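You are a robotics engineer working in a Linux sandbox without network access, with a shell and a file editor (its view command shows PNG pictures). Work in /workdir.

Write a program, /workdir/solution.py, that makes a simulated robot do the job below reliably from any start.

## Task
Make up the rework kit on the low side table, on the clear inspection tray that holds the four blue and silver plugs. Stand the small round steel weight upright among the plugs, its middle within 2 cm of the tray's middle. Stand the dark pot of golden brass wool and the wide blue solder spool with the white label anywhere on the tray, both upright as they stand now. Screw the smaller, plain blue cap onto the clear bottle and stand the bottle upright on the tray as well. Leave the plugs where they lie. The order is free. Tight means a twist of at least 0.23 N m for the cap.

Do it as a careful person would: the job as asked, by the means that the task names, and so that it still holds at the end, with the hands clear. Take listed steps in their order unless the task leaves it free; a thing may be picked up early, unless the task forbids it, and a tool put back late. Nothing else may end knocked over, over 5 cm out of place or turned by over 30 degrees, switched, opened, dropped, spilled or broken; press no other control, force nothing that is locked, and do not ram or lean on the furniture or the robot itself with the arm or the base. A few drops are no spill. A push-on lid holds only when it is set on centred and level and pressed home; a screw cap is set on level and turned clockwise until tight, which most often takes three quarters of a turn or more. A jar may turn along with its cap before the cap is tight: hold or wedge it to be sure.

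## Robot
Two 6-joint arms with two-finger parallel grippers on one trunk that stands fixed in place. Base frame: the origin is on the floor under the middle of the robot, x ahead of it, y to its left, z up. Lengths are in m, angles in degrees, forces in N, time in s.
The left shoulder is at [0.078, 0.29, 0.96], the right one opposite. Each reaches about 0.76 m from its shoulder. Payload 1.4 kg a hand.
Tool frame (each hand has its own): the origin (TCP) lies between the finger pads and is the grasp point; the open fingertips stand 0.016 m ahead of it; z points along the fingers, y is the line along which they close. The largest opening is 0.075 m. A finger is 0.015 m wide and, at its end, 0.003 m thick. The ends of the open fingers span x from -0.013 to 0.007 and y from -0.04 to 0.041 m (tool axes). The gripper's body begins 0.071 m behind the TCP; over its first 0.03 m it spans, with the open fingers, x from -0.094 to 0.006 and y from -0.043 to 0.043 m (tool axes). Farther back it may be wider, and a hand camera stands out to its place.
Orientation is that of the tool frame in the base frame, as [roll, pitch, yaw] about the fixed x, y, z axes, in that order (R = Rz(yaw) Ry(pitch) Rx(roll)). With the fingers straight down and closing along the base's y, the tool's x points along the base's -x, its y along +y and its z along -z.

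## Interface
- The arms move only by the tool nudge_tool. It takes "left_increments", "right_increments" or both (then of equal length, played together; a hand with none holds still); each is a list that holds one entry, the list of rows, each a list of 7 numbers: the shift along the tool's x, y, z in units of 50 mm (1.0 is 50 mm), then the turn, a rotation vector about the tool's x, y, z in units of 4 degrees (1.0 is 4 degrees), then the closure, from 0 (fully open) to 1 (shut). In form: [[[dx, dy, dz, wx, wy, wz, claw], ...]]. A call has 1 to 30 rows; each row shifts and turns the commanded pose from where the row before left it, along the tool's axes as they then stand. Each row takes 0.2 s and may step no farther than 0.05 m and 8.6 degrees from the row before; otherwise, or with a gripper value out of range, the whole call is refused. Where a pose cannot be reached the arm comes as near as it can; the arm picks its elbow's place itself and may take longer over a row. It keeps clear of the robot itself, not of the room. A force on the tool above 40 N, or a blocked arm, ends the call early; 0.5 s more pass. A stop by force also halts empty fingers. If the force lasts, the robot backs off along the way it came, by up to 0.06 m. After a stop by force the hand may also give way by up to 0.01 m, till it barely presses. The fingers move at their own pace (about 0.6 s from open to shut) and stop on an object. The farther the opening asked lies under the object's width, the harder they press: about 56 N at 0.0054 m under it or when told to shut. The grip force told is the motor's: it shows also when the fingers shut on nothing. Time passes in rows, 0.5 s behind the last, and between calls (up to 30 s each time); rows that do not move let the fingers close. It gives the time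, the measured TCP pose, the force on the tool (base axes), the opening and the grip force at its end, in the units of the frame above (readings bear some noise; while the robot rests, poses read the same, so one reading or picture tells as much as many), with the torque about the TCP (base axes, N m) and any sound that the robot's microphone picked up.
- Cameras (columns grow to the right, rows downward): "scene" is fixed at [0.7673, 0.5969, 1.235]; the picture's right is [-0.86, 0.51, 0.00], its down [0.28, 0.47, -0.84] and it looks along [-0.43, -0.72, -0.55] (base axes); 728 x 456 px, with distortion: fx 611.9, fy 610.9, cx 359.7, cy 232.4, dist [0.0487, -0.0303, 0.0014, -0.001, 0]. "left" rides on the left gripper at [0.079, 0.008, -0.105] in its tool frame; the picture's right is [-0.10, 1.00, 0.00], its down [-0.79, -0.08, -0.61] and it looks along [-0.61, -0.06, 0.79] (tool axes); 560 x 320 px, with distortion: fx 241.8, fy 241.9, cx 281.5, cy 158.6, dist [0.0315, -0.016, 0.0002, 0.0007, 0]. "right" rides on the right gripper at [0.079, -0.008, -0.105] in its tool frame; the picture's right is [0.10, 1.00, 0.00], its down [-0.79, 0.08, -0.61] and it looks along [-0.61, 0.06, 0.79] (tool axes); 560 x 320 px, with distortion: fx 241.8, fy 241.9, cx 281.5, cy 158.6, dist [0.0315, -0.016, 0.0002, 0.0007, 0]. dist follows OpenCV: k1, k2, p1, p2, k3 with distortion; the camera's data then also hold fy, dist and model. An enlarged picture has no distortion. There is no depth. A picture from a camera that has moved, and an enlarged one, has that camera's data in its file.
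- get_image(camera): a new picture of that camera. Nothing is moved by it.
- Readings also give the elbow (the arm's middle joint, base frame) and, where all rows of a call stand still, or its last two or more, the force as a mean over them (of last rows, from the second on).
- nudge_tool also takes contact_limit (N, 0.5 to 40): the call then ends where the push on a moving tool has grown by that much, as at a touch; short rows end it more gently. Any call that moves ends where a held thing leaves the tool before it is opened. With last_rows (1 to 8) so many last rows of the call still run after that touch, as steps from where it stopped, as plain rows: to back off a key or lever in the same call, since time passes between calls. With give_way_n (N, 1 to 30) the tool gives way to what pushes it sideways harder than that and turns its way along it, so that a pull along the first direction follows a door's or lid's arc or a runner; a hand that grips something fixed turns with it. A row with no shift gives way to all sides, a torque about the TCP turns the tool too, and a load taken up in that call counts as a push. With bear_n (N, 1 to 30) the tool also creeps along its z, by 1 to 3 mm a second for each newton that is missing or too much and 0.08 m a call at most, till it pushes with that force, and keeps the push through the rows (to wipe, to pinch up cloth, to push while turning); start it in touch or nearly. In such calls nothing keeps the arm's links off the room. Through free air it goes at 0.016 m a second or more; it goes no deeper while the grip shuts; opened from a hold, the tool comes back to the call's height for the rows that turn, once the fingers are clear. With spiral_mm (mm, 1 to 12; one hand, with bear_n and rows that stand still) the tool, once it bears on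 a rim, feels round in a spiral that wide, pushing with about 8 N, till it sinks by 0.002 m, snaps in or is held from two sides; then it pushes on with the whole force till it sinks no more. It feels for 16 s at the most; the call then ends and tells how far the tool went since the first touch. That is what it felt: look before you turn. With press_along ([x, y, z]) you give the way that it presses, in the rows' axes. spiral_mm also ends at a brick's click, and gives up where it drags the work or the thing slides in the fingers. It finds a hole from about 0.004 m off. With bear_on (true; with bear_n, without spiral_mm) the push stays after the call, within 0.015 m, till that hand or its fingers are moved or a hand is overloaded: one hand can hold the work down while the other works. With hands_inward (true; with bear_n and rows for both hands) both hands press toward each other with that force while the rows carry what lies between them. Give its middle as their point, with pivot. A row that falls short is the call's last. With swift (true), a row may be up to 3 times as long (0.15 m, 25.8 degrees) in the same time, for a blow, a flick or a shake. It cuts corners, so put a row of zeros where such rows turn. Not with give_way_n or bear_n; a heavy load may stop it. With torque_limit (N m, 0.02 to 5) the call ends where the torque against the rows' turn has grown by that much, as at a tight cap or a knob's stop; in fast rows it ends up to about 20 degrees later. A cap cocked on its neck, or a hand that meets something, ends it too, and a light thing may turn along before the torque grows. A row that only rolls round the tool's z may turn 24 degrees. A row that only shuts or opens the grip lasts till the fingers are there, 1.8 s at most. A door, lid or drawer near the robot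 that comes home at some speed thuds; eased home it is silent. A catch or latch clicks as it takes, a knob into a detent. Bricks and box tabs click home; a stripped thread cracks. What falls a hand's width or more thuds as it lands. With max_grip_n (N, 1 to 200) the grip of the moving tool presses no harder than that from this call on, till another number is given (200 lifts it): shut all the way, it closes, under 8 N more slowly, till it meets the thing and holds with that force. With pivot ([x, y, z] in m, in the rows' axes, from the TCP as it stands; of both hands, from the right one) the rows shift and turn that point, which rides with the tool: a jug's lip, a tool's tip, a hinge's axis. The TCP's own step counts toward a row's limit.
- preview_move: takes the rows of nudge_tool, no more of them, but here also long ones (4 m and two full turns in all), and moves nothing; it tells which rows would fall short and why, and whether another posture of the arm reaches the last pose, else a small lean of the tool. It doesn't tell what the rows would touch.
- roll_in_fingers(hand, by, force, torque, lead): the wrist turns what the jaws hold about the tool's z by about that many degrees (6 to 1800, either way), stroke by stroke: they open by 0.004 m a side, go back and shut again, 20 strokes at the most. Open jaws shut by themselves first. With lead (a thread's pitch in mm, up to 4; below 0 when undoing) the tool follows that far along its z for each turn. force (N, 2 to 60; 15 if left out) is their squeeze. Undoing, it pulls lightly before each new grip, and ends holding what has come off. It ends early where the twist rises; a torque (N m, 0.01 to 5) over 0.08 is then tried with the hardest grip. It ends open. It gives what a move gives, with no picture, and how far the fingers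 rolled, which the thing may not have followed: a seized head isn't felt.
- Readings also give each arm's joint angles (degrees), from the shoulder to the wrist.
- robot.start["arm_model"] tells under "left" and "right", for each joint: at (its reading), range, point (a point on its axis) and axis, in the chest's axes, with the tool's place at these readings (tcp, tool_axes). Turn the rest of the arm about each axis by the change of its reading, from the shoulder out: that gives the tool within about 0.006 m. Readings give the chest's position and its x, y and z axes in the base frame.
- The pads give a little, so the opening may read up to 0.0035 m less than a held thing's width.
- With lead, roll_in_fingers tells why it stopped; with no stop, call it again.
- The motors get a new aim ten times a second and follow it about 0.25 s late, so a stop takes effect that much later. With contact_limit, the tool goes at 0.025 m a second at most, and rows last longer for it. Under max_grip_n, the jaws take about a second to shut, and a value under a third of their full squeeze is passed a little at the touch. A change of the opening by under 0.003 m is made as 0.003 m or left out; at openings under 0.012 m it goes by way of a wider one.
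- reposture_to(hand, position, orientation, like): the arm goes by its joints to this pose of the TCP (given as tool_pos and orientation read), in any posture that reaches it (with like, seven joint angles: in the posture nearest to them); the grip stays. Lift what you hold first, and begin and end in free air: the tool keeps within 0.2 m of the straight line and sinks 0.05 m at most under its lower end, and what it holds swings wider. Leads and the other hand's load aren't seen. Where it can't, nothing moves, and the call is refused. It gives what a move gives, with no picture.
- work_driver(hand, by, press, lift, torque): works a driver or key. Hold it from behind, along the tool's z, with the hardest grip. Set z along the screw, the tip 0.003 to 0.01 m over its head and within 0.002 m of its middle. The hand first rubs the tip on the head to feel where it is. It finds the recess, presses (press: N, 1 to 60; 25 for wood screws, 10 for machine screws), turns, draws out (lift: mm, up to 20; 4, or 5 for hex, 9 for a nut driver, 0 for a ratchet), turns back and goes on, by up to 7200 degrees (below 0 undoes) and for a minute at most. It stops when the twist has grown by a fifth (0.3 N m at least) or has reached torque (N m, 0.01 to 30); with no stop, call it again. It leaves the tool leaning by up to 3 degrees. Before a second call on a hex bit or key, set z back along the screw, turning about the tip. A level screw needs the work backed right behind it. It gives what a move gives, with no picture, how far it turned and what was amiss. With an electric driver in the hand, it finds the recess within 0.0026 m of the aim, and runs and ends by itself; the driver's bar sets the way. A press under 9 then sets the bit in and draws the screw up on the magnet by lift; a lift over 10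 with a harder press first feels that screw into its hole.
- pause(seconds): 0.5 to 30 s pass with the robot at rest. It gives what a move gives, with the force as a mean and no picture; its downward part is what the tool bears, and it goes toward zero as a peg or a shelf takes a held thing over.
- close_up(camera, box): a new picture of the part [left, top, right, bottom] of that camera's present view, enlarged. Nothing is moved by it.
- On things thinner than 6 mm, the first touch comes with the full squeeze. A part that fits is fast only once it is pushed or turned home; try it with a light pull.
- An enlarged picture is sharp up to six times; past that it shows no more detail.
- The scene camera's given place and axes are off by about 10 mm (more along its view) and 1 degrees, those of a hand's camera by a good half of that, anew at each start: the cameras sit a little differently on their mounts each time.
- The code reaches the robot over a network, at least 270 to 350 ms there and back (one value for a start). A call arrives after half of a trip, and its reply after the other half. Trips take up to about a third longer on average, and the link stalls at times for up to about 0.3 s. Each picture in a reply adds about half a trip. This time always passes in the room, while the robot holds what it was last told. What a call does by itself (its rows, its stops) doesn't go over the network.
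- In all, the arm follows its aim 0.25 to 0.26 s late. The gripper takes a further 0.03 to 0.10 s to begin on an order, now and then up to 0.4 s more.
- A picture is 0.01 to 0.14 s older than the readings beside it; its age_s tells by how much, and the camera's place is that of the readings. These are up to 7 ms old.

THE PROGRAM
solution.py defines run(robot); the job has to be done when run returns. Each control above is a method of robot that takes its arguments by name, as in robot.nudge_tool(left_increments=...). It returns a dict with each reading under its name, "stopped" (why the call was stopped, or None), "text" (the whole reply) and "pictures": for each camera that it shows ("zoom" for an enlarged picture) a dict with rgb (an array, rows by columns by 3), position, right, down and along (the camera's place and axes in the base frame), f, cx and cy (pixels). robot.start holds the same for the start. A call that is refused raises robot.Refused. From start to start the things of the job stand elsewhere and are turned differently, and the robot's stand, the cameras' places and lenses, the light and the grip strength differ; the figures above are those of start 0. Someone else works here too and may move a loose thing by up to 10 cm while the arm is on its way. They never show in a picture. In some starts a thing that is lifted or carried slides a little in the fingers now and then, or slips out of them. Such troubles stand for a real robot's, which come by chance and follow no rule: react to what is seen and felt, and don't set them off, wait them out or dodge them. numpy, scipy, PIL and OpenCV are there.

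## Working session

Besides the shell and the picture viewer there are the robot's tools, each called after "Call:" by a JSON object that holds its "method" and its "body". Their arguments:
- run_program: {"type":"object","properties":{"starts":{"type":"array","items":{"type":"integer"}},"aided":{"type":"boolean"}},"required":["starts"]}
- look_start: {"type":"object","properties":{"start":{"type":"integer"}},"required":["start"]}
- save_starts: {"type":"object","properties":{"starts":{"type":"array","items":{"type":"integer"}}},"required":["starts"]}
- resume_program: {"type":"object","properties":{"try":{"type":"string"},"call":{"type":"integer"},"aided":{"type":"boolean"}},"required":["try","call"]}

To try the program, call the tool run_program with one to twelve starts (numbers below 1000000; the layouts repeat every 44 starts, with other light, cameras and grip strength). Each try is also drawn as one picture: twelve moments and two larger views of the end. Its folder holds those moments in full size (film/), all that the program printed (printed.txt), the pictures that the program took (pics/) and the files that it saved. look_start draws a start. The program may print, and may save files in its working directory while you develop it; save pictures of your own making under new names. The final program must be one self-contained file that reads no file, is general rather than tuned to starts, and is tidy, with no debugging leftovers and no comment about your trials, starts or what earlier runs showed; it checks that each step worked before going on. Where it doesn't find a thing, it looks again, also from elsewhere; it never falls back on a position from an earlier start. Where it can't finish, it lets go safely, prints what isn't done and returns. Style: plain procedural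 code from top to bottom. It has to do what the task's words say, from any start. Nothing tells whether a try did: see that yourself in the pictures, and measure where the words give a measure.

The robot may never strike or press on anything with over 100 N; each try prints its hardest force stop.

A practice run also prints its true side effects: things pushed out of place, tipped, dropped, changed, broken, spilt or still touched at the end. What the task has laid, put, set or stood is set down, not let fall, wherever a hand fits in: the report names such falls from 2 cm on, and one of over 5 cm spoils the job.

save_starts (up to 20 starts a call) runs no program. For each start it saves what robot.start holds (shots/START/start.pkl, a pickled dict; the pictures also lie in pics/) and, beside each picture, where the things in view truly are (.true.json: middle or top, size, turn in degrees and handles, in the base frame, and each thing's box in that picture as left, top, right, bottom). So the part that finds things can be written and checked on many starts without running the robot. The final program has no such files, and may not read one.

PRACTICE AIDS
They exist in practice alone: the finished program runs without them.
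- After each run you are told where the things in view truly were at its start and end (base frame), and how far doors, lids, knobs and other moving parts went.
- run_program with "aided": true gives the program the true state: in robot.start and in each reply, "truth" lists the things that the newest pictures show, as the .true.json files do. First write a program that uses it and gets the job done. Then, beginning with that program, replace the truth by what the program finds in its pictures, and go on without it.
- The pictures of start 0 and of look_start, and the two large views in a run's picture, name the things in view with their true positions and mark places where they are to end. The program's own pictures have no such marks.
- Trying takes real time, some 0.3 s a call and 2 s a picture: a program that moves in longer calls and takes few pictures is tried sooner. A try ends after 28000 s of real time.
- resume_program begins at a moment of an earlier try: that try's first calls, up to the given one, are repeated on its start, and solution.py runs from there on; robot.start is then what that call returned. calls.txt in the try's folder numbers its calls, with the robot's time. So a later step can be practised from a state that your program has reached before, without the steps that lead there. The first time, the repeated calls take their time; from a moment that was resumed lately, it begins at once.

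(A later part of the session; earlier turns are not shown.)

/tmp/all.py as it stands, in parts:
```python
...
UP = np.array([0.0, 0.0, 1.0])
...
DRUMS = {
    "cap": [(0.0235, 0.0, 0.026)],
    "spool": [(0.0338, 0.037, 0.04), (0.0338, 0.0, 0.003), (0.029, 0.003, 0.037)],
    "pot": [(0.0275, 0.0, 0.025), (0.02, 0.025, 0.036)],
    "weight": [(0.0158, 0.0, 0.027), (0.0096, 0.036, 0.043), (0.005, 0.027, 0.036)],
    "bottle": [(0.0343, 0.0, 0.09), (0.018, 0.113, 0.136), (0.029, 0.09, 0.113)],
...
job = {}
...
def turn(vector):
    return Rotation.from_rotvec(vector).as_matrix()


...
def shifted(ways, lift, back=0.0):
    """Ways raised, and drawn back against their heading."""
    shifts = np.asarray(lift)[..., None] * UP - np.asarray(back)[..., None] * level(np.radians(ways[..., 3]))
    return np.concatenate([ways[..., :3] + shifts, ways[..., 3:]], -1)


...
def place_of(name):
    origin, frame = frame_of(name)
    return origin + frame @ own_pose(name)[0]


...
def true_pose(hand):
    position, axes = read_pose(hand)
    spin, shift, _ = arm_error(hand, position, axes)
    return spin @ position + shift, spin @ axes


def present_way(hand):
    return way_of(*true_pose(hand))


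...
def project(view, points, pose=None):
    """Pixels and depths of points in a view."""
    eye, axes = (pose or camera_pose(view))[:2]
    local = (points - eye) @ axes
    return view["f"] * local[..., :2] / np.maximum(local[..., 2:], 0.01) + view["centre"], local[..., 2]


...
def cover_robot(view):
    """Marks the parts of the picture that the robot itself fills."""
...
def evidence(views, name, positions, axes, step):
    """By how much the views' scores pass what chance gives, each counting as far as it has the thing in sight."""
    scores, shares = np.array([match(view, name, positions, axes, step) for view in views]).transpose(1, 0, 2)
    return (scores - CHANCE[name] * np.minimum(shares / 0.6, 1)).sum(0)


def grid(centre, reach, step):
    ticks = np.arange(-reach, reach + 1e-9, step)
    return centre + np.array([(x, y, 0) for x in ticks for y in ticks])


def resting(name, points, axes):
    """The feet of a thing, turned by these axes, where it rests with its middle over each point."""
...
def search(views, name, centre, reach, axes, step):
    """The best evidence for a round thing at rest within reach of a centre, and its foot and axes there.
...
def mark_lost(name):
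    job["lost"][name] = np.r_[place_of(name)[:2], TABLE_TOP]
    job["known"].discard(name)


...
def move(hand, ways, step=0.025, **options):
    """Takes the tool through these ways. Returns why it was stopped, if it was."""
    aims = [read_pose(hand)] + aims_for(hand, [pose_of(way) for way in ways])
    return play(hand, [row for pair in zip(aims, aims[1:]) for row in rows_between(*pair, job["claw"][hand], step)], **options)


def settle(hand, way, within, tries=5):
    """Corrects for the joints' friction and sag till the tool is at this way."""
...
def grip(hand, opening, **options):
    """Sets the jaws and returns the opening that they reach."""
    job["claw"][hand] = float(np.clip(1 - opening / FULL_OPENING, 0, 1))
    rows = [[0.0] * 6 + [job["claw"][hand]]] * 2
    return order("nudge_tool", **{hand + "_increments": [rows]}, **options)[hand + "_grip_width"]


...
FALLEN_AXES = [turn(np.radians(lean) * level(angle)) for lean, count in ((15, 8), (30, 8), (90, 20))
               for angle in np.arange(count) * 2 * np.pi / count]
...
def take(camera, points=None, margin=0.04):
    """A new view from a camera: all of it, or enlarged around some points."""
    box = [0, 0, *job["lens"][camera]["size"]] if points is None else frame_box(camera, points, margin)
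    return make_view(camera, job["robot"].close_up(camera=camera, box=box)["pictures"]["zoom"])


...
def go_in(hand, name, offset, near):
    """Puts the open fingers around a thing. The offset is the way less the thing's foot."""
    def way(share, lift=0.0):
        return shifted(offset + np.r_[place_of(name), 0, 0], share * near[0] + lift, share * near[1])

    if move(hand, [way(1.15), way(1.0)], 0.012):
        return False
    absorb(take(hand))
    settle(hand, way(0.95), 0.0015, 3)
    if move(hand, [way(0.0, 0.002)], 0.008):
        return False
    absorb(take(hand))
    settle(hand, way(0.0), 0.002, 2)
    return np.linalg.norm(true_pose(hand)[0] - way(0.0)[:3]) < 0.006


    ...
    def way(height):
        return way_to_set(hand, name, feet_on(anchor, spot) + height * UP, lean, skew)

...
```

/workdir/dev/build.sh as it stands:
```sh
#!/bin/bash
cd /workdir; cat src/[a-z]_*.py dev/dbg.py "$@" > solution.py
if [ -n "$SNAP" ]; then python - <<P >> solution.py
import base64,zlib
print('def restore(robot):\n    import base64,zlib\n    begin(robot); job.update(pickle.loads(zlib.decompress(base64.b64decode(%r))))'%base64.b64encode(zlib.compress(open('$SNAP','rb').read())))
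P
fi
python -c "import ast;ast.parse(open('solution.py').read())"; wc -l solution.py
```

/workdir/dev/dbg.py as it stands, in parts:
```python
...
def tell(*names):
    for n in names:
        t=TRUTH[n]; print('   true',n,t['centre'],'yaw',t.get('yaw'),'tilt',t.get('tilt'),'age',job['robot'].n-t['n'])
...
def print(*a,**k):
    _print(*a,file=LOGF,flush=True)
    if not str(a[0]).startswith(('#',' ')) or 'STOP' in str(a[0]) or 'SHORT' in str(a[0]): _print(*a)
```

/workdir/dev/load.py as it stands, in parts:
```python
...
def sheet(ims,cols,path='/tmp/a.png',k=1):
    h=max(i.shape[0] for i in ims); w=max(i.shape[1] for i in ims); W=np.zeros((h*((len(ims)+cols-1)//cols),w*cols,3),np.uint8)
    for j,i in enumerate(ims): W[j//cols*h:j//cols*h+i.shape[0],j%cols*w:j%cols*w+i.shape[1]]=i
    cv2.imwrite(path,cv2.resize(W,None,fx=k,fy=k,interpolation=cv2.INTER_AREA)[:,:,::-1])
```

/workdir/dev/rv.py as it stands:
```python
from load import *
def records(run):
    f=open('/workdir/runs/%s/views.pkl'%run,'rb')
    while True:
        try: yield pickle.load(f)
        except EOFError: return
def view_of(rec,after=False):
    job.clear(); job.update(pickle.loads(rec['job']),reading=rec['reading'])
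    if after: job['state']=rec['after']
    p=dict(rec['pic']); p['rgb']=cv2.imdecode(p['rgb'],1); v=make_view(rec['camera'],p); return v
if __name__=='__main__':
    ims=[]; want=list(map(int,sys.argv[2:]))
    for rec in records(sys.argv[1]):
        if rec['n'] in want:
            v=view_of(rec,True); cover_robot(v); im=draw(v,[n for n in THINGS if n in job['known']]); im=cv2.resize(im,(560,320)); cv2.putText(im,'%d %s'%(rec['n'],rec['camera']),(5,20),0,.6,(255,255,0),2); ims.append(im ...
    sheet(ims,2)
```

```bash
cd /workdir; python - <<'E'
def sub(f,a,b):
    s=open(f).read(); assert s.count(a)==1,(f,a,s.count(a)); open(f,'w').write(s.replace(a,b))
sub('src/g_act.py','''    settle(hand, way(0.0), 0.002, 2)
    return np.linalg.norm(true_pose(hand)[0] - way(0.0)[:3]) < 0.006
''','''    for within in (0.002, 0.004):
        settle(hand, way(0.0), within, 2)
        if np.linalg.norm(true_pose(hand)[0] - way(0.0)[:3]) < 0.006:
            return True
    return False
''')
E
cat src/*.py > /tmp/all.py; python -m pyflakes /tmp/all.py 2>&1 | head; python - <<'E'
import ast,re
s=open('/tmp/all.py').read(); t=ast.parse(s)
names=[n.name for n in t.body if isinstance(n,ast.FunctionDef)]+[x.id for n in t.body if isinstance(n,ast.Assign) for tg in n.targets for x in ast.walk(tg) if isinstance(x,ast.Name)]
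print([n for n in names if len(re.findall(r'\b'+n+r'\b',s))<2])
for f in ast.walk(t):
    if isinstance(f,ast.FunctionDef):
        st={x.id for x in ast.walk(f) if isinstance(x,ast.Name) and isinstance(x.ctx,ast.Store)}|{a.arg for a in f.args.args}
        ld={x.id for x in ast.walk(f) if isinstance(x,ast.Name) and isinstance(x.ctx,ast.Load)}
        if st-ld-{'_'}: print(f.name,st-ld-{'_'})
        if st&set(names): print('shadow',f.name,st&set(names))
print([f.name for f in t.body if isinstance(f,ast.FunctionDef) and not ast.get_docstring(f)])
E
grep -n '.\{121,\}' src/*.py; sed -n 133,160p src/b_vision.py
```

```text
python3.13: No module named pyflakes
[]
align {'owner'}
grips_on {'merits'}
['turn', 'turn_vector', 'unit', 'way_of', 'bearing', 'other_hand', 'reset_estimate', 'widen', 'own_pose', 'place_of', 'axes_of', 'lean_of', 'standing', 'load_of', 'true_pose', 'present_way', 'straight', 'ring', 'drum_outline', 'tray_outline', 'machine_outline', 'finger_outline', 'placed', 'behind_machine', 'is_covered', 'grid', 'opening_for', 'as_merits', 'on_tray', 'to_polar', 'from_polar', 'table_middle', 'mark_lost', 'rows_between', 'way_to_set', 'cap_is_seated', 'is_placed', 'steps_left', 'is_hemmed_in', 'do_step', 'run']
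src/b_vision.py:311:            scores = evidence(views, name, feet, axes, step) + 0.25 * (np.linalg.norm((feet - centre)[:, :2], axis=1) < 0.007)
src/c_body.py:87:            blocks += [block((x - a, y - b, 0), (x + a, y + b, top), margin, *pose) for x, y, a, b, top, margin in TRAY_PARTS]
src/d_plan.py:42:        others = [np.maximum(room(hand, shifted(ways, lift, back)[fine], opening, ignore), least) for lift, back, least in shifts]
src/d_plan.py:64:    merits = np.where(askew < 0.14, merits - 4 * askew - abs(skews) / 150 - np.maximum(TILTS, -4 * TILTS)[:, None] / 200, -np.inf)
src/d_plan.py:127:    merits = merits_of(hand, ways_to_set(hand, name, goals, leans, skews), opening_for(name), ignore, clearing_lift(name))
src/d_plan.py:133:        merits[np.ix_(np.linalg.norm(goals - goals[goal], axis=1) < 0.04, leans == leans, abs(skews - skews[skew]) < 20)] = -np.inf
src/d_plan.py:179:            merits = [(set_down_merits(hand, name, on_tray(spots[::2]), later) - costs[::2, None])[:, TILTS <= (56 if name in SQUAT else 90)].max()
src/d_plan.py:238:            true, read = (fill(capper, *pose_of(sweep), STROKE_OPENING - 0.006) for fill in (arm_spheres, guarded_spheres))
src/d_plan.py:269:    return spots[fine], merits.max(initial=least) - merits[fine] + 2 * np.linalg.norm(spots[fine] - place_of(name), axis=1)
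src/d_plan.py:278:    return np.array([swing, np.linalg.norm((way[:3] - ARM_BASE[hand])[:2]), way[2], (way[3] - swing + 180) % 360 - 180, way[4]])
src/d_plan.py:313:        shares = np.clip((ROUTE_SHARES[:, None] * lengths.sum(1)[:, None, None] - lengths.cumsum(1)[:, None]) / lengths[:, None] + 1, 0, 1)
src/d_plan.py:320:        costs = (steps * (1 + fall_risk(hand, routes))).sum(1) - 0.1 * rooms.mean(1) + steps.max(1) + lack.max(1) + 3 * lack.mean(1)
src/d_plan.py:326:        vias = np.concatenate([elite, np.tile(elite, (8, 1, 1)) + noise * spread * np.linspace(0.2, 1, 40)[:, None, None],
src/d_plan.py:327:                               polar[0] + shares * (polar[1] - polar[0]) + noise[:15] * spread + [0, -0.03, 0.03, 0, 0]])
src/e_move.py:75:    return play(hand, [row for pair in zip(aims, aims[1:]) for row in rows_between(*pair, job["claw"][hand], step)], **options)
src/e_move.py:82:        if np.linalg.norm((aim - position) * [1, 1, 0.5]) < within and np.linalg.norm(turn_vector(aim_axes.T @ axes)) < 0.02:
src/f_look.py:31:            scores[np.ix_(abs(np.sin(yaws - yaws[k])) < 0.2, np.linalg.norm(positions - positions[i], axis=1) < 0.025)] = -9
src/g_act.py:24:    rooms = np.minimum(room(hand, ways, opening, (name,)).min(1), room(hand, ways[:, 0], opening, in_transit=True) - 0.2)
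src/h_cap.py:9:CAP_PATH = [(1.0, -0.003, 0.008), (1.0, -0.003, -0.001), (1.0, 0.003, -0.002), (0.5, 0.005, -0.004), (0.0, 0.007, -0.008)]
src/h_cap.py:99:    """Turns the cap stroke by stroke till it binds, and binds again under a new grip. The first way is from the foot."""
src/z_run.py:74:    job.update(robot=robot, reading=robot.start, tight=False, turned=0.0, vacated=[], doubted=[], random=np.random.default_rng(0),
    return (square > 0) & (enters < np.minimum.reduce([(root - b) / a, ends.max(0), 0 * a + 1]))


def placed(rows, position, axes):
    rows[:, :9] = (rows[:, :9].reshape(-1, 3) @ axes.T).reshape(-1, 9)
    rows[:, :3] += position
    return rows


def outline(name, eye, position, axes):
    """The outline rows of a thing at this pose, as far as it doesn't hide them itself."""
    near = (eye - position) @ axes
    parts = [tray_outline()] if name == "tray" else [machine_outline()] if name == "machine" else []
    for index, plane, contrast in OUTLINES.get(name, []):
        drum = DRUMS[name][index]
        rows = np.vstack(drum_outline(drum, near, plane, contrast, (0,) if "bottle" in name and index == 0 else (0, 1)))
        for other in {"bottle": [], "capped bottle": DRUMS[name][1:2]}.get(name, DRUMS[name]):
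            if other != drum:
                rows = rows[~behind_drum(rows[:, :3], near, other, -0.0003)]
        parts.append(rows)
    if name == "pot":
        rows = ring(0.0232, 0.0255, 24, GOLD, 1)
        parts.append(rows[~behind_drum(rows[:, :3], near, DRUMS[name][1], 0.0)])
    if name == "bottle":
        parts += [ring(0.0169, 0.136, 48, GREY, -1, 0.0022)]
        parts += flanks((0.018, 0.115), (0.018, 0.134), 4, near, GREY, 0)
        parts += flanks((0.0308, 0.099), (0.0195, 0.111), 4, near, GREY, 0)
    return placed(np.vstack(parts), position, axes)
```

```bash
cd /workdir; ls dev runs | tr '\n' ' '; echo; for f in dev/x1[0-3].py; do echo "== $f"; cat $f; done; grep -l "slipped" runs/*/printed.txt | tr '\n' ' '
```

```text
dev: build.sh cal1.pkl cal1.py cal2.py dbg.py fing.py fit0.py g1.py g2.py gi.py hh.py hh2.py hs.py kin.py load.py log.sh m1.pkl m1.py m10.py m11.py m12.py m13.py m2.py m3.py m4.py m5.py m6.py m7.py m8.py m9.py mem.py p1.py p2.py p3.py p4.py p5.py p6.py p7.py p8.py pl.py play.py prof.py rr.py rr2.py rr3.py rv.py side.py snap.py sum.py t1.py t2.py t3.py t4.py u.py w1.py w2.py w3.py wv.py x1.py x10.py x11.py x12.py x13.py x2.py x3.py x4.py x5.py x6.py x7.py x8.py x9.py  runs: 004_start0 005_start0 005_start19 005_start36 005_start9 006_start19 007_start19 007_start4 008_start0 009_start0 010_start0 011_start0 012_start6 013_start0 013_start16 013_start18 013_start3 013_start35 013_start36 013_start5 013_start6 014_start1 014_start14 014_start36 015_start36 016_start1 017_start0 018_start0 019_start0 020_start0 021_start0 022_start0 022_start5 023_start1 023_start15 023_start16 023_start19 023_start20 023_start24 023_start3 023_start30 023_start32 023_start37 023_start4 023_start6 024_start30 025_start30 026_start14 026_start17 026_start2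 026_start21 026_start25 026_start27 026_start29 026_start31 026_start33 026_start4 026_start43 026_start9 027_start15 027_start38 028_start15 028_start16 028_start30 028_start4 029_start4 030_start15 030_start17 030_start20 030_start21 030_start24 030_start3 030_start37 030_start38 030_start39 030_start4 030_start41 030_start7 031_start41 032_start0 033_start11 033_start12 033_start13 033_start16 033_start17 033_start21 033_start24 033_start38 033_start39 033_start41 033_start5 033_start7 034_start13 034_start24 034_start44 034_start45 034_start46 034_start49 034_start50 034_start52 034_start53 034_start54 034_start58 034_start62 
== dev/x10.py
def run(robot):
    begin(robot); survey(robot.start); o,R=job['machine']; p=o+R@[-.03,.07,.85]
    for w in ([.40,-.22,.88,0,45],[.42,-.12,.84,-25,50]):
        travel('right',np.array(w)); absorb(take('right')); absorb(take('right',[p],.13)); print('#',job['robot'].n)
    absorb(take('scene',[p],.13)); print('#',job['robot'].n); snapshot('end')
== dev/x11.py
def run(robot):
    restore(robot); w=way_of(*true_pose('left'))
    rows=rows_between(read_pose('left'),motor_pose('left',*pose_of(np.array([.439,-.123,.783,-6,80]))),0.,.012)
    print(robot.preview_move(left_increments=[rows])['text'][:900])
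    r=order('nudge_tool',left_increments=[rows]); print(r['text'][:1500]); print([k for k in r])
    job['robot'].close_up(camera='scene',box=[0,0,728,456])
== dev/x12.py
def run(robot):
    r=robot.start; print({k:v for k,v in r.items() if 'force' in k or 'moment' in k or 'width' in k})
    for t in r.get('truth') or []:
        if t['name'] in('cap','brine bottle'): print(t)
    robot.close_up(camera='scene',box=BOX)
    robot.get_image(camera='left'); r=robot.get_image(camera='right')
    for t in r.get('truth') or []:
        if t['name'] in('cap','brine bottle'): print(t)
BOX=[220,220,460,370]
== dev/x13.py
def run(robot):
    begin(robot); survey(robot.start)
    v=take('scene'); eye=camera_pose(v)[0]
    h='left'; p=np.array([.5,.27,.86]); d=unit(p-eye)
    out=[]
    for k in range(3):
        if k==0:
            y=d; z=unit(np.array([1,-.3,-.3])-y*(y@[1,-.3,-.3]))
            y=-y if np.cross(y,z)[2]>0 else y
        elif k==1:
            x=-d if d[2]>0 else d; z=unit(np.array([1,-.3,-.3])-x*(x@[1,-.3,-.3])); y=np.cross(z,x)
        else:
            y=d; z=unit(np.array([1,-.3,-.3])-y*(y@[1,-.3,-.3]))
            y=-y if np.cross(y,z)[2]>0 else y; grip(h,.045)
        R=np.column_stack([np.cross(y,z),y,z]); a=motor_pose(h,p,R); print(posture(h,*a)[0])
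        if k==0: travel(h,np.r_[p,-20,40])
        play(h,rows_between(read_pose(h),a,job['claw'][h],.02))
        absorb(take(h))
        P,R=true_pose(h); v=take('scene',[P+R@q for q in ([0,0,.02],[-.09,0,-.18],[.09,0,-.12])],.04)
        out.append((job['robot'].pic,{k:v for k,v in job.items() if k!='robot'}))
    pickle.dump(out,open('side.pkl','wb'))
runs/023_start16/printed.txt runs/030_start38/printed.txt runs/034_start13/printed.txt runs/034_start53/printed.txt 
```

```bash
cd /workdir; cat > dev/x14.py <<'E'
_tu=take_up; DROPPED=set()
def take_up(hand,name,way):
    ok=_tu(hand,name,way)
    k=int(round(TRUTH['tray']['centre'][0]*1000)) if 'k' not in job else job['k']; job['k']=k
    want={610:('weight','capped bottle'),530:('bottle','cap'),641:('spool','capped bottle'),629:('pot','weight','cap'),653:('capped bottle',),663:('bottle','weight')}.get(k,('capped bottle',))
    if ok and name in want and name not in DROPPED:
        DROPPED.add(name); w=present_way(hand); lean={'weight':45,'cap':40,'spool':30,'pot':30}.get(name,38)
        s=-1 if w[4]>30 else 1
        move(hand,[w+[0,0,-.02*('bottle' in name),0,s*lean]],.012)
        mark_lost(name); del job['held'][name]; job['fallen'].add(name); grip(hand,.075); job['robot'].pause(seconds=2); print('DROPPED',name); take('scene'); tell(name.split()[-1])
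        move(hand,[shifted(present_way(hand),.05)]); return False
    return ok
E
dev/build.sh dev/x14.py
```

```text
2195 solution.py
```

Call:
{"method": "run_program", "body": {"starts": [44,62,45,52,46,13], "aided": true}}

```text
start 44: the program ran to its end; ended at 762 s after 329 calls; force stops 0; side effects: brine bottle tipped; brine bottle was dropped, not set down; picture: runs/035_start44/film.png
truly, at the start (base frame, m): test weight middle [0.358, 0.105, 0.682], turned -55.0 degrees; parts tray middle [0.61, 0.019, 0.668], turned 90.0 degrees; brass wool pot middle [0.44, 0.107, 0.678], turned -159.0 degrees; solder spool middle [0.45, -0.006, 0.68], turned 180.0 degrees; brine bottle middle [0.383, -0.112, 0.728], turned -158.0 degrees; cap middle [0.35, 0.019, 0.673], turned 90.0 degrees; data plug middle [0.555, 0.059, 0.674], turned 180.0 degrees; inspection machine take-up spool middle [0.649, 0.03, 1.175], turned to 0.0 degrees (shut 0.0, open 360.0); data plug middle [0.555, -0.021, 0.674], turned 180.0 degrees
truly, at the end (base frame, m): test weight middle [0.616, 0.022, 0.692], turned -72.0 degrees; parts tray middle [0.61, 0.019, 0.668], turned 90.0 degrees; brass wool pot middle [0.664, 0.118, 0.682], turned 171.0 degrees; solder spool middle [0.561, -0.082, 0.684], turned -179.0 degrees; brine bottle middle [0.684, -0.204, 0.034], turned 29.0 degrees
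truly, parts that move: inspection machine take-up spool turns from 0 (shut) to 360 (open) degrees: 0 at the start, 0 to 0 on the way, 0 at the end
DROPPED weight
DROPPED capped bottle
#303 SHORT left  row 2 (row 2: the arm can't take that pose from this posture; short by 0.021 m and 0.0 degrees)
The capped bottle could not be found.
Not done: standing the bottle on the tray.

start 62: the program ran to its end; ended at 771 s after 379 calls; force stops 0; side effects: none; picture: runs/035_start62/film.png
truly, at the start (base frame, m): test weight middle [0.393, -0.061, 0.682], turned 74.0 degrees; parts tray middle [0.53, 0.153, 0.668], turned 180.0 degrees; brass wool pot middle [0.455, -0.158, 0.678], turned -17.0 degrees; solder spool middle [0.555, -0.007, 0.68], turned -90.0 degrees; brine bottle middle [0.657, -0.086, 0.728], turned 29.0 degrees; cap middle [0.53, -0.107, 0.673], turned 180.0 degrees; inspection machine take-up spool middle [0.42, 0.349, 1.175], turned to 0.0 degrees (shut 0.0, open 360.0); data plug middle [0.49, 0.098, 0.674], turned -90.0 degrees; data plug middle [0.49, 0.208, 0.674], turned -90.0 degrees; data plug middle [0.57, 0.098, 0.674], turned -90.0 degrees
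truly, at the end (base frame, m): test weight middle [0.533, 0.156, 0.692], turned 79.0 degrees; parts tray middle [0.53, 0.153, 0.668], turned 180.0 degrees; brass wool pot middle [0.632, 0.1, 0.682], turned 21.0 degrees; solder spool middle [0.438, 0.205, 0.684], turned -72.0 degrees; brine bottle middle [0.434, 0.101, 0.732], turned 55.0 degrees; inspection machine take-up spool middle [0.42, 0.349, 1.175], turned to 0.0 degrees (shut 0.0, open 360.0); cap middle [0.434, 0.101, 0.792], turned 49.0 degrees; data plug middle [0.491, 0.208, 0.674], turned -90.0 degrees
truly, parts that move: inspection machine take-up spool turns from 0 (shut) to 360 (open) degrees: 0 at the start, 0 to 0 on the way, 0 at the end
#126 SHORT right row 14 (row 14: the arm is stretched; short by 0.003 m and 2.0 degrees)
DROPPED bottle
#130 SHORT right row 2 (row 2: the arm is stretched; short by 0.02 m and 0.0 degrees)
The cap has moved.
DROPPED cap
The kit is made up.

start 45: the program ran to its end; ended at 727 s after 302 calls; force stops 0; side effects: brine bottle tipped; picture: runs/035_start45/film.png
truly, at the start (base frame, m): test weight middle [0.35, 0.065, 0.682], turned -3.0 degrees; parts tray middle [0.641, -0.03, 0.668], turned 90.0 degrees; brass wool pot middle [0.476, 0.071, 0.678], turned 119.0 degrees; solder spool middle [0.471, -0.035, 0.68], turned -76.0 degrees; brine bottle middle [0.392, -0.168, 0.728], turned -152.0 degrees; cap middle [0.381, -0.03, 0.673], turned 90.0 degrees; data plug middle [0.586, -0.07, 0.674], turned 180.0 degrees; data plug middle [0.586, 0.01, 0.674], turned 180.0 degrees; data plug middle [0.696, -0.07, 0.674], turned -180.0 degrees; data plug middle [0.696, 0.01, 0.674], turned 180.0 degrees
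truly, at the end (base frame, m): test weight middle [0.643, -0.028, 0.692], turned -14.0 degrees; parts tray middle [0.641, -0.03, 0.668], turned 90.0 degrees; brass wool pot middle [0.592, -0.127, 0.682], turned 31.0 degrees; solder spool middle [0.593, 0.069, 0.684], turned -50.0 degrees; brine bottle middle [0.409, -0.19, 0.695], turned -139.0 degrees; cap middle [0.449, -0.235, 0.695], turned 41.0 degrees; data plug middle [0.586, -0.07, 0.674], turned -180.0 degrees
truly, parts that move: inspection machine take-up spool turns from 0 (shut) to 360 (open) degrees: 0 at the start, 0 to 0 on the way, 0 at the end
DROPPED spool
DROPPED capped bottle
#275 SHORT left  row 2 (row 2: the arm can't take that pose from this posture; short by 0.022 m and 0.0 degrees)
The capped bottle could not be found.
Not done: standing the bottle on the tray.

start 52: the program ran to its end; ended at 222 s after 54 calls; force stops 0; side effects: check weight tipped; test weight was let fall 4 cm into its place; picture: runs/035_start52/film.png
truly, at the start (base frame, m): test weight middle [0.447, 0.186, 0.682], turned 31.0 degrees; parts tray middle [0.629, 0.014, 0.668], turned 100.0 degrees; brass wool pot middle [0.351, 0.113, 0.678], turned 67.0 degrees; solder spool middle [0.45, 0.005, 0.68], turned -180.0 degrees; brine bottle middle [0.383, -0.089, 0.728], turned -12.0 degrees; cap middle [0.35, 0.03, 0.673], turned 90.0 degrees; data plug middle [0.568, 0.044, 0.674], turned -170.0 degrees; inspection machine take-up spool middle [0.649, 0.08, 1.175], turned to 0.0 degrees (shut 0.0, open 360.0); data plug middle [0.582, -0.035, 0.674], turned -170.0 degrees
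truly, at the end (base frame, m): test weight middle [0.457, 0.184, 0.676], turned 73.0 degrees; parts tray middle [0.629, 0.014, 0.668], turned 100.0 degrees; brass wool pot middle [0.351, 0.113, 0.678], turned 67.0 degrees; solder spool middle [0.45, 0.005, 0.68], turned -180.0 degrees; brine bottle middle [0.383, -0.089, 0.728], turned -12.0 degrees; cap middle [0.35, 0.03, 0.673], turned 90.0 degrees
truly, parts that move: inspection machine take-up spool turns from 0 (shut) to 360 (open) degrees: 0 at the start, 0 to 0 on the way, 0 at the end
DROPPED weight
The weight could not be found.
Not done: standing the weight among the plugs.
Not done: standing the pot on the tray.
Not done: standing the spool on the tray.
Not done: screwing the cap tight.
Not done: standing the bottle on the tray.

start 46: the program ran to its end; ended at 615 s after 284 calls; force stops 0; side effects: brine bottle tipped; picture: runs/035_start46/film.png
truly, at the start (base frame, m): test weight middle [0.357, 0.089, 0.682], turned 146.0 degrees; parts tray middle [0.653, -0.03, 0.668], turned 90.0 degrees; brass wool pot middle [0.448, 0.098, 0.678], turned -93.0 degrees; solder spool middle [0.483, -0.041, 0.68], turned 163.0 degrees; brine bottle middle [0.457, -0.158, 0.728], turned -33.0 degrees; cap middle [0.393, -0.03, 0.673], turned 90.0 degrees; data plug middle [0.598, 0.01, 0.674], turned -180.0 degrees; data plug middle [0.598, -0.07, 0.674], turned -180.0 degrees
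truly, at the end (base frame, m): test weight middle [0.655, -0.028, 0.692], turned 133.0 degrees; parts tray middle [0.653, -0.03, 0.668], turned 90.0 degrees; brass wool pot middle [0.605, -0.127, 0.682], turned -90.0 degrees; solder spool middle [0.6, 0.07, 0.684], turned 136.0 degrees; brine bottle middle [0.471, -0.176, 0.695], turned 40.0 degrees; cap middle [0.51, -0.223, 0.695], turned 40.0 degrees
DROPPED capped bottle
#252 SHORT left  row 2 (row 2: the arm is stretched; short by 0.022 m and 0.0 degrees)
Not done: standing the bottle on the tray.

start 13: the program ran to its end; ended at 842 s after 387 calls; force stops 0; side effects: check weight tipped; picture: runs/035_start13/film.png
truly, at the start (base frame, m): test weight middle [0.467, -0.006, 0.682], turned 158.0 degrees; parts tray middle [0.663, 0.054, 0.668], turned 135.0 degrees; brass wool pot middle [0.413, -0.082, 0.678], turned -154.0 degrees; solder spool middle [0.545, -0.071, 0.68], turned 141.0 degrees; brine bottle middle [0.581, -0.194, 0.728], turned 180.0 degrees; inspection machine take-up spool middle [0.544, 0.091, 1.175], turned to 0.0 degrees (shut 0.0, open 360.0); cap middle [0.479, -0.129, 0.673], turned 135.0 degrees; data plug middle [0.595, 0.044, 0.674], turned -135.0 degrees; data plug middle [0.652, -0.013, 0.674], turned -135.0 degrees; data plug middle [0.673, 0.122, 0.674], turned -135.0 degrees
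truly, at the end (base frame, m): test weight middle [0.67, 0.052, 0.686], turned -136.0 degrees; parts tray middle [0.663, 0.054, 0.668], turned 135.0 degrees; brass wool pot middle [0.632, 0.162, 0.682], turned -120.0 degrees; solder spool middle [0.561, 0.087, 0.684], turned 155.0 degrees; brine bottle middle [0.761, 0.017, 0.732], turned -134.0 degrees
truly, parts that move: inspection machine take-up spool turns from 0 (shut) to 360 (open) degrees: 0 at the start, 0 to 0 on the way, 0 at the end
DROPPED weight
DROPPED bottle
The kit is made up.
```

```bash
cd /workdir; for s in 13 52 45 46 44; do echo "=== $s"; grep -v -E "turned .* twist|turn_stroke|find_lost.. -> True 0s" runs/035_start$s/log.txt | grep -A$([ $s = 13 ] && echo 40 || echo 22) -m1 "DROPPED $([ $s = 13 -o $s = 52 ] && echo weight || echo capped)" | cut -c1-175; done
```

```text
=== 13
DROPPED weight
   true weight [0.473, -0.01, 0.676] yaw -127.0 tilt 90 age 0
#9-25 do_step(weight) -> False 2s 
#25-26 travel(left [224. 343. 910. -55.  28.]) -> True 1s 
#26-29 review() -> True s:bcpst l:bcpst r:bcpst 0s cap[-11  -5   0] spo[-10  -6   0] pot[-10  -4   0] bot[-12  -5   0] tra[-12  -7   0]
#32 search weight 3 views reach 0.36 -> 0.30 [444.   -0.9 675.8] lean 90 6s
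#32-33 travel(right [397. -33. 784.  38.  15.]) -> True 1s 
#34 search weight 4 views reach 0.36 -> 0.14 [444.   -0.9 675.8] lean 90 7s
#34-35 travel(right [ 224. -344.  910.   41.   28.]) -> True 1s 
#35-36 travel(left [424.  15. 794. -38.   0.]) -> True 1s 
#37 search weight 5 views reach 0.36 -> 0.07 [456.4  -9.6 660. ] lean 0 8s
#37-38 travel(left [224. 343. 910. -55.  28.]) -> True 1s 
#38-39 travel(right [ 432. -127.  794.   25.    0.]) -> True 1s 
#40 search weight 5 views reach 0.36 -> 0.38 [453.4 -12.6 660. ] lean 0 9s
#40-41 travel(right [ 224. -344.  910.   41.   28.]) -> True 1s 
#41-42 travel(left [478.  42. 765. -18.  30.]) -> True 1s 
#43 search weight 5 views reach 0.36 -> 0.44 [456.4  -9.6 660. ] lean 0 9s
#43-44 travel(left [224. 343. 910. -55.  28.]) -> True 1s 
#29-44 find_lost() -> True 45s 
#44-44 plan_carry(weight) -> left [453. -12. 685. -39.  51.] None 0s 
#45-46 travel(left [429.   8. 737. -39.  51.]) -> True 1s 
#49 search weight 3 views reach 0.12 -> 0.29 [457.5  -7.6 660. ] lean 0 1s
#46-49 review() -> True s:bcpst l:bcpstw r:bcpst 2s cap[-13  -5   0] spo[-12  -7   0] pot[-12  -5   1] wei[-19  -1   8] bot[-15  -6   0] tra[-14  -8   0]
#44-49 come_over(left weight [453. -12. 685. -39.  51.]) -> [22.  0.] 2s 
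#49-55 go_in(left weight [  0.   0.  23. -39.  51.]) -> True 0s 
#44-57 take_up(left weight [453. -12. 685. -39.  51.]) -> True 3s 
#57-58 travel(left [651.  43. 733. -48.  49.]) -> True 2s 
#58-61 review() -> True s:bcpst l:bstw r:bcpst 1s cap[-13  -6   0] spo[-12  -7   0] pot[-12  -5   1] wei[-15  -8   2] bot[-14  -7   0] tra[-13  -9   0]
#72 touch -2.1 6.9 weight est [ 4.6 -1.9  7.8] true [ 7. -4.  5.] F [-2.8, 1.5, 0.8]
#57-74 set_down(left weight tray) -> True 4s 
#44-74 do_step(weight) -> True 7s 
#74-76 travel(left [224. 343. 910. -55.  28.]) -> True 1s 
#80 search weight 3 views reach 0.12 -> 0.05 [654.9  48.9 670. ] lean 0 0s
#77-80 review() -> True s:bcpst l:bcpst r:bcpst 1s cap[-13  -6   0] spo[-12  -7   0] pot[-12  -5   1] wei[-15  -9   6] bot[-14  -7   0] tra[-13  -9   0]
#80-80 plan_carry(pot) -> left [401. -88. 683. -49.  30.] None 1s 
#81-82 travel(left [388. -73. 735. -49.  30.]) -> True 1s 
#85 search weight 3 views reach 0.12 -> 0.02 [656.8  49.8 670. ] lean 0 0s
#82-85 review() -> True s:bcpstw l:bcpst r:bcpst 1s cap[-13  -6   0] spo[-12  -8   0] pot[-12  -6   1] wei[-13  -5   6] bot[-14  -7   0] tra[-13 -10   0]
#80-85 come_over(left pot [401. -88. 683. -49.  30.]) -> [22.  0.] 1s 
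#85-90 go_in(left pot [  0.   0.  23. -49.  30.]) -> True 1s 
#80-92 take_up(left pot [401. -88. 683. -49.  30.]) -> True 2s 
=== 52
DROPPED weight
   true weight [0.457, 0.184, 0.676] yaw 73.0 tilt 90 age 0
#9-28 do_step(weight) -> False 3s 
#28-29 travel(left [224. 343. 910. -51.  28.]) -> True 1s 
#29-30 travel(right [ 262. -246.  910.   48.   10.]) -> True 0s 
#30-33 review() -> True s:bcpst l:bcpst r:bcpt 0s cap[5 2 0] spo[4 1 0] pot[5 1 0] bot[5 1 0] tra[2 0 0]
#36 search weight 3 views reach 0.36 -> 0.13 [779.3   7.5 660. ] lean 0 6s
#36-37 travel(right [382. 124. 765.  52.  30.]) -> True 1s 
#38 search weight 4 views reach 0.36 -> 0.14 [382.8  90.8 675.8] lean 90 7s
#38-39 travel(right [ 262. -246.  910.   48.   10.]) -> True 1s 
#39-40 travel(left [413. 199. 794. -16.   0.]) -> True 1s 
#41 search weight 5 views reach 0.36 -> 0.12 [779.3   7.5 660. ] lean 0 8s
#41-42 travel(left [224. 343. 910. -51.  28.]) -> True 0s 
#42-43 travel(right [404.  35. 784.  44.  15.]) -> True 1s 
#44 search weight 5 views reach 0.36 -> 0.17 [791.3  58.5 660. ] lean 0 8s
#44-45 travel(right [ 262. -246.  910.   48.   10.]) -> True 1s 
#45-46 travel(left [498. 217. 784. -11.  15.]) -> True 1s 
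#47 search weight 5 views reach 0.36 -> 0.14 [644.3  34.5 670. ] lean 0 9s
#47-48 travel(left [224. 343. 910. -51.  28.]) -> True 1s 
#48-49 travel(right [353. 203. 796.  59.  30.]) -> True 1s 
#50 search weight 5 views reach 0.36 -> 0.26 [638.3  34.5 670. ] lean 0 9s
#50-51 travel(right [ 262. -246.  910.   48.   10.]) -> True 1s 
#51-52 travel(left [296. 182. 794. -27.   0.]) -> True 1s 
=== 45
DROPPED capped bottle
   true bottle [0.409, -0.19, 0.695] yaw -139.0 tilt 90 age 0
#275 SHORT left  row 2 (row 2: the arm can't take that pose from this posture; short by 0.022 m and 0.0 degrees)
#256-275 do_step(capped bottle) -> False 3s 
#275-277 travel(left [224. 343. 910. -45.  28.]) -> True 1s 
#277-278 travel(right [ 262. -246.  910.   51.   28.]) -> True 0s 
#281 search weight 3 views reach 0.12 -> 0.43 [637.4 -30.2 670. ] lean 0 0s
#278-281 review() -> True s:pstw l:pstw r:pst 1s spo[-4 -3  0] pot[-6 -1  0] wei[-6 -2 -1] tra[-6 -2  0]
#284 search capped bottle 3 views reach 0.36 -> 0.11 [ 364.4 -130.5  694.3] lean 90 8s
#284-285 travel(right [ 301. -144.  896.   32.    0.]) -> True 1s 
#286 search capped bottle 4 views reach 0.36 -> 0.24 [ 364.4 -130.5  694.3] lean 90 9s
#286-287 travel(right [ 262. -246.  910.   51.   28.]) -> True 0s 
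#287-288 travel(left [282.  -9. 871. -55.  15.]) -> True 1s 
#289 search capped bottle 5 views reach 0.36 -> 0.08 [ 364.4 -130.5  694.3] lean 90 13s
#289-290 travel(left [224. 343. 910. -45.  28.]) -> True 1s 
#290-291 travel(right [ 302. -243.  896.   13.    0.]) -> True 1s 
#292 search capped bottle 5 views reach 0.36 -> 0.02 [ 364.4 -130.5  694.3] lean 90 13s
#292-293 travel(right [ 262. -246.  910.   51.   28.]) -> True 1s 
#293-294 travel(left [384. -10. 871. -44.  15.]) -> True 1s 
#295 search capped bottle 5 views reach 0.36 -> 0.05 [ 364.4 -130.5  694.3] lean 90 12s
#295-296 travel(left [224. 343. 910. -45.  28.]) -> True 1s 
#296-297 travel(right [294. -38. 896.  48.   0.]) -> True 0s 
#298 search capped bottle 5 views reach 0.36 -> 0.26 [ 364.4 -134.5  694.3] lean 90 10s
=== 46
DROPPED capped bottle
   true bottle [0.471, -0.176, 0.695] yaw 40.0 tilt 90 age 0
#252 SHORT left  row 2 (row 2: the arm is stretched; short by 0.022 m and 0.0 degrees)
#231-252 do_step(capped bottle) -> False 2s 
#252-254 travel(left [224. 343. 910. -45.  28.]) -> True 1s 
#257 search weight 3 views reach 0.12 -> 0.52 [649.9 -43.2 670. ] lean 0 0s
#254-257 review() -> True s:pstw l:pstw r:pstw 1s spo[ -2 -14   0] pot[ -6 -14   0] wei[ -5 -15   0] tra[ -5 -15   0]
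#260 search capped bottle 3 views reach 0.36 -> 0.34 [ 426.3 -131.6  694.3] lean 90 7s
#260-261 travel(right [ 352. -144.  896.   28.    0.]) -> True 0s 
#262 search capped bottle 4 views reach 0.36 -> 0.46 [ 426.3 -131.6  694.3] lean 90 7s
#262-263 travel(right [ 270. -300.  910.   36.   28.]) -> True 0s 
#263-264 travel(left [329. -20. 871. -50.  15.]) -> True 0s 
#265 search capped bottle 5 views reach 0.36 -> 0.58 [ 426.3 -131.6  694.3] lean 90 11s
#265-266 travel(left [224. 343. 910. -52.  28.]) -> True 1s 
#257-266 find_lost() -> True 28s 
#266-266 plan_carry(capped bottle) -> None 7s 
#266-266 do_step(capped bottle) -> False 7s 
#269 search weight 3 views reach 0.12 -> 0.54 [649.3 -43.8 670. ] lean 0 0s
#266-269 review() -> True s:Bpstw l:pstw r:Bpstw 1s spo[ -3 -14   0] pot[ -7 -14   0] wei[ -6 -16  -1] cap[-50  44  66] tra[ -5 -15  -1]
#269-269 plan_carry(capped bottle) -> None 7s 
#269-269 do_step(capped bottle) -> False 7s 
#272 search weight 3 views reach 0.12 -> 0.56 [649.2 -43.8 670. ] lean 0 0s
#269-272 review() -> True s:Bpstw l:Bpstw r:Bpstw 1s spo[ -3 -14   0] pot[ -7 -14   0] wei[ -6 -16  -1] cap[-51  44  66] tra[ -5 -15  -1]
=== 44
DROPPED capped bottle
   true bottle [0.684, -0.204, 0.034] yaw 29.0 tilt 91 age 0
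#303 SHORT left  row 2 (row 2: the arm can't take that pose from this posture; short by 0.021 m and 0.0 degrees)
#283-303 do_step(capped bottle) -> False 3s 
#303-305 travel(left [224. 343. 910. -41.  28.]) -> True 1s 
#308 search weight 3 views reach 0.12 -> 0.45 [614.   15.8 670. ] lean 0 0s
#305-308 review() -> True s:pstw l:pstw r:pstw 1s spo[-3 -5  0] pot[-1 -7  0] wei[-2 -6  0] tra[-2 -5  0]
#311 search capped bottle 3 views reach 0.36 -> 0.08 [133.3 304.5 660. ] lean 0 8s
#311-312 travel(right [292. -98. 896.  41.   0.]) -> True 0s 
#313 search capped bottle 4 views reach 0.36 -> 0.02 [ 16.3 289.5 660. ] lean 0 9s
#313-314 travel(right [ 230. -300.  910.   39.   28.]) -> True 0s 
#314-315 travel(left [300.  -6. 896. -52.   0.]) -> True 1s 
#316 search capped bottle 5 views reach 0.36 -> 0.02 [ 16.3 304.5 660. ] lean 0 13s
#316-317 travel(left [224. 343. 910. -41.  28.]) -> True 1s 
#317-318 travel(right [ 292. -201.  896.   23.    0.]) -> True 1s 
#319 search capped bottle 5 views reach 0.36 -> 0.02 [ 13.3 298.5 660. ] lean 0 12s
#319-320 travel(right [ 230. -300.  910.   39.   28.]) -> True 1s 
#320-321 travel(left [366.  38. 871. -41.  15.]) -> True 1s 
#322 search capped bottle 5 views reach 0.36 -> 0.02 [ 13.3 292.5 660. ] lean 0 10s
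#322-323 travel(left [224. 343. 910. -41.  28.]) -> True 0s 
#323-324 travel(right [285.  11. 896.  54.   0.]) -> True 0s 
#325 search capped bottle 5 views reach 0.36 -> 0.00 [ -19.7 -109.5  660. ] lean 0 10s
#325-326 travel(right [ 230. -300.  910.   39.   28.]) -> True 0s 
```

```bash
cd /workdir/dev; export OMP_NUM_THREADS=1 OPENBLAS_NUM_THREADS=1; cat > fv.py <<'E'
# crops around the true place of a thing
from rv import *
name=sys.argv[1]; ims=[]
for a in sys.argv[2:]:
    run,ns=a.split(':'); ns=list(map(int,ns.split(',')))
    for rec in records(run):
        if rec['n'] in ns:
            v=view_of(rec,True); T=rec['truth']; c=np.array(T[name]['centre'])+place_of('tray')-np.r_[T['tray']['centre'][:2],.66]
            q,d=project(v,c[None]); r=(.045 if name!='bottle' else .11)*v['f']/d[0]; M=np.array([[110/r,0,110-q[0,0]*110/r],[0,110/r,110-q[0,1]*110/r]])
            im=cv2.warpAffine(np.clip(v['colour'],0,255).astype(np.uint8),M,(220,220),flags=cv2.INTER_CUBIC); cv2.putText(im,'%s %d%s'%(run[-2:],rec['n'],rec['camera'][0]),(3,14),0,.5,(255,0,0),1); ims.append(im)
sheet(ims,6)
E
python fv.py weight 035_start13:30,31,32,34,37,40,43,47,48,49,52,78,79,80 035_start52:34,35,36,38,41,44,47,50,53
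```

```text
(no output)
```

View /tmp/a.png

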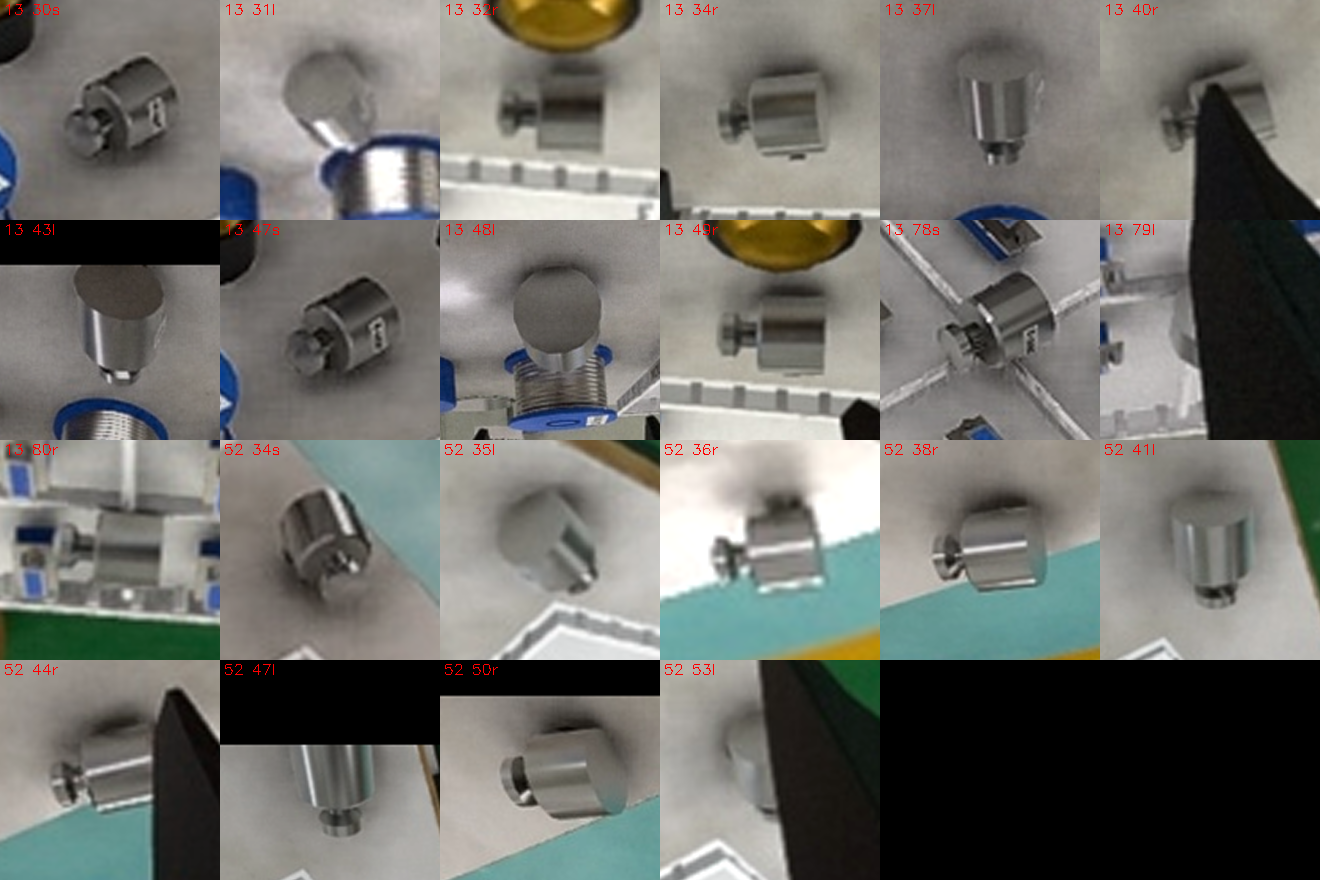

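```bash
cd /workdir/dev; export OMP_NUM_THREADS=1 OPENBLAS_NUM_THREADS=1; cat > fs.py <<'E'
from rv import *
def views_of(run,ns):
    vs=[]
    for rec in records(run):
        if rec['n'] in ns:
            v=view_of(rec,True); cover_robot(v); vs.append(v); last=rec
    return vs,last
def polish(views,name,found):
    _,foot,axes=found; middle=foot+axes[:,2]*max(d[2] for d in DRUMS[name])/2; best=(-9,foot,axes)
    for yaw in np.radians(np.arange(-12,13,4) if axes[2,2]<.99 else [0]):
        a=turn(UP*yaw)@axes; feet=resting(name,grid(middle,.006,.0015),a); s=evidence(views,name,feet,a,.003)
        best=max(best,(s.max(),feet[s.argmax()],a),key=lambda f:f[0])
    return best
if __name__=='__main__':
  for name,run,ns in [('weight','035_start13',[30,31,32]),('weight','035_start13',[32,34,37,40,43]),('weight','035_start13',[47,48,49]),('weight','035_start13',[78,79,80]),('weight','035_start52',[34,35,36]),('weight','035_start52',[34,35,36,38,41]),('weight','034_start53',[29,30,31]),('weight','034_start53',[61,62,63]),('weight','034_start54',[40,41,42]),('weight','034_start13',[325,326,327]),('capped bottle','035_start45',[282,283,284]),('capped bottle','035_start46',[258,259,260]),('capped bottle','034_start13',[291,292,293])]:
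    vs,rec=views_of(run,ns); T=rec['truth']; t=T[name.split()[-1]]; c=np.array(t['centre'])+place_of('tray')-np.r_[T['tray']['centre'][:2],.66]; job['known'].discard(name)
    cen=np.r_[c[:2]+[.02,.015],.66]; t0=time.time()
    F=[search(vs,name,cen,.12,a,.004) for a in FALLEN_AXES]; F.sort(key=lambda f:-f[0])
    up=search(vs,name,cen,.12,np.eye(3),.003); h=max(d[2] for d in DRUMS[name])/2
    sh=lambda f:'%.2f/%d/%d'%(f[0],np.degrees(np.arccos(min(1,f[2][2,2]))),1e3*np.linalg.norm((f[1]+h*f[2][:,2]-c)[:2]))
    print(name,run,ns,'tilt',t.get('tilt'),'up',sh(up),sh(polish(vs,name,up)),'|',' '.join(sh(f)+'>'+sh(polish(vs,name,f)) for f in F[:5]),'%.0fs'%(time.time()-t0),flush=True)
E
python fs.py
```

```text
weight 035_start13 [30, 31, 32] tilt 90 up 0.03/0/12 0.06/0/12 | 0.22/90/3>0.46/90/2 0.21/90/3>0.48/90/3 0.15/89/79>0.17/89/79 0.12/90/19>0.16/90/16 0.11/90/16>0.31/90/15 4s
weight 035_start13 [32, 34, 37, 40, 43] tilt 90 up 0.47/0/9 0.50/0/9 | 0.36/15/8>0.37/15/7 0.27/15/8>0.26/15/7 0.22/15/10>0.28/15/8 0.20/29/8>0.21/30/8 0.18/90/117>0.16/90/109 6s
weight 035_start13 [47, 48, 49] tilt 90 up 0.02/0/115 -0.01/0/118 | 0.32/90/5>0.59/90/3 0.28/90/74>0.21/90/77 0.14/90/108>0.14/90/103 0.14/90/101>0.21/90/101 0.13/89/108>0.16/89/104 4s
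weight 035_start13 [78, 79, 80] tilt 90 up -0.16/0/31 -0.40/0/37 | 0.06/29/39>-0.20/30/39 0.03/29/67>0.02/29/69 0.01/29/31>-0.17/30/27 0.01/90/130>-0.01/90/129 0.01/15/7>0.05/15/7 4s
weight 035_start52 [34, 35, 36] tilt 90 up -0.13/0/47 -0.26/0/47 | 0.20/90/109>0.13/90/110 0.15/89/125>-0.01/89/119 0.10/89/113>-0.00/89/113 0.09/89/4>0.16/89/2 0.08/90/40>-0.10/90/46 4s
weight 035_start52 [34, 35, 36, 38, 41] tilt 90 up -0.24/0/4 -0.22/0/4 | 0.05/89/4>0.14/89/2 -0.10/89/111>0.05/89/113 -0.14/90/9>-0.09/90/10 -0.17/90/109>0.21/90/111 -0.18/90/12>-0.05/90/11 7s
weight 034_start53 [29, 30, 31] tilt 0 up 0.74/0/3 0.74/0/3 | 0.22/15/4>0.33/15/5 0.22/15/1>0.32/15/1 0.19/15/4>0.28/15/3 0.19/15/1>0.26/15/1 0.17/15/4>0.24/15/2 4s
weight 034_start53 [61, 62, 63] tilt 0 up 0.14/0/2 0.15/0/2 | 0.15/89/122>0.15/89/119 0.11/29/84>0.10/29/82 0.07/89/81>0.14/89/78 0.07/15/60>0.07/15/61 0.07/89/92>0.28/89/91 4s
weight 034_start54 [40, 41, 42] tilt 0 up 0.17/0/2 0.18/0/2 | 0.19/89/36>-0.03/89/31 0.15/29/36>-0.08/30/33 0.14/15/33>-0.02/15/36 0.14/90/12>0.09/90/9 0.14/15/33>-0.07/15/35 4s
weight 034_start13 [325, 326, 327] tilt 0 up 0.17/0/1 0.19/0/1 | 0.18/89/88>0.36/89/86 0.16/89/82>0.27/89/83 0.14/90/85>0.29/90/84 0.13/15/75>0.16/15/74 0.13/89/126>0.20/89/126 4s
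capped bottle 035_start45 [282, 283, 284] tilt 90 up -0.37/0/22 -0.57/0/22 | 0.28/90/4>0.54/90/3 0.06/90/117>0.07/90/118 -0.01/90/117>-0.09/90/116 -0.04/90/10>0.56/90/3 -0.14/89/113>-0.19/89/116 5s
capped bottle 035_start46 [258, 259, 260] tilt 90 up -0.46/0/67 -0.45/0/67 | 0.58/90/3>0.67/90/3 -0.06/90/13>0.11/90/6 -0.15/89/29>-0.19/89/29 -0.20/89/112>-0.22/89/113 -0.20/90/120>-0.22/90/116 5s
capped bottle 034_start13 [291, 292, 293] tilt 0 up 0.59/0/3 0.65/0/3 | 0.19/15/4>-0.02/15/3 -0.16/15/4>-0.18/15/5 -0.20/15/5>-0.15/15/1 -0.24/29/6>-0.40/29/2 -0.27/15/16>-0.29/15/20 5s
```

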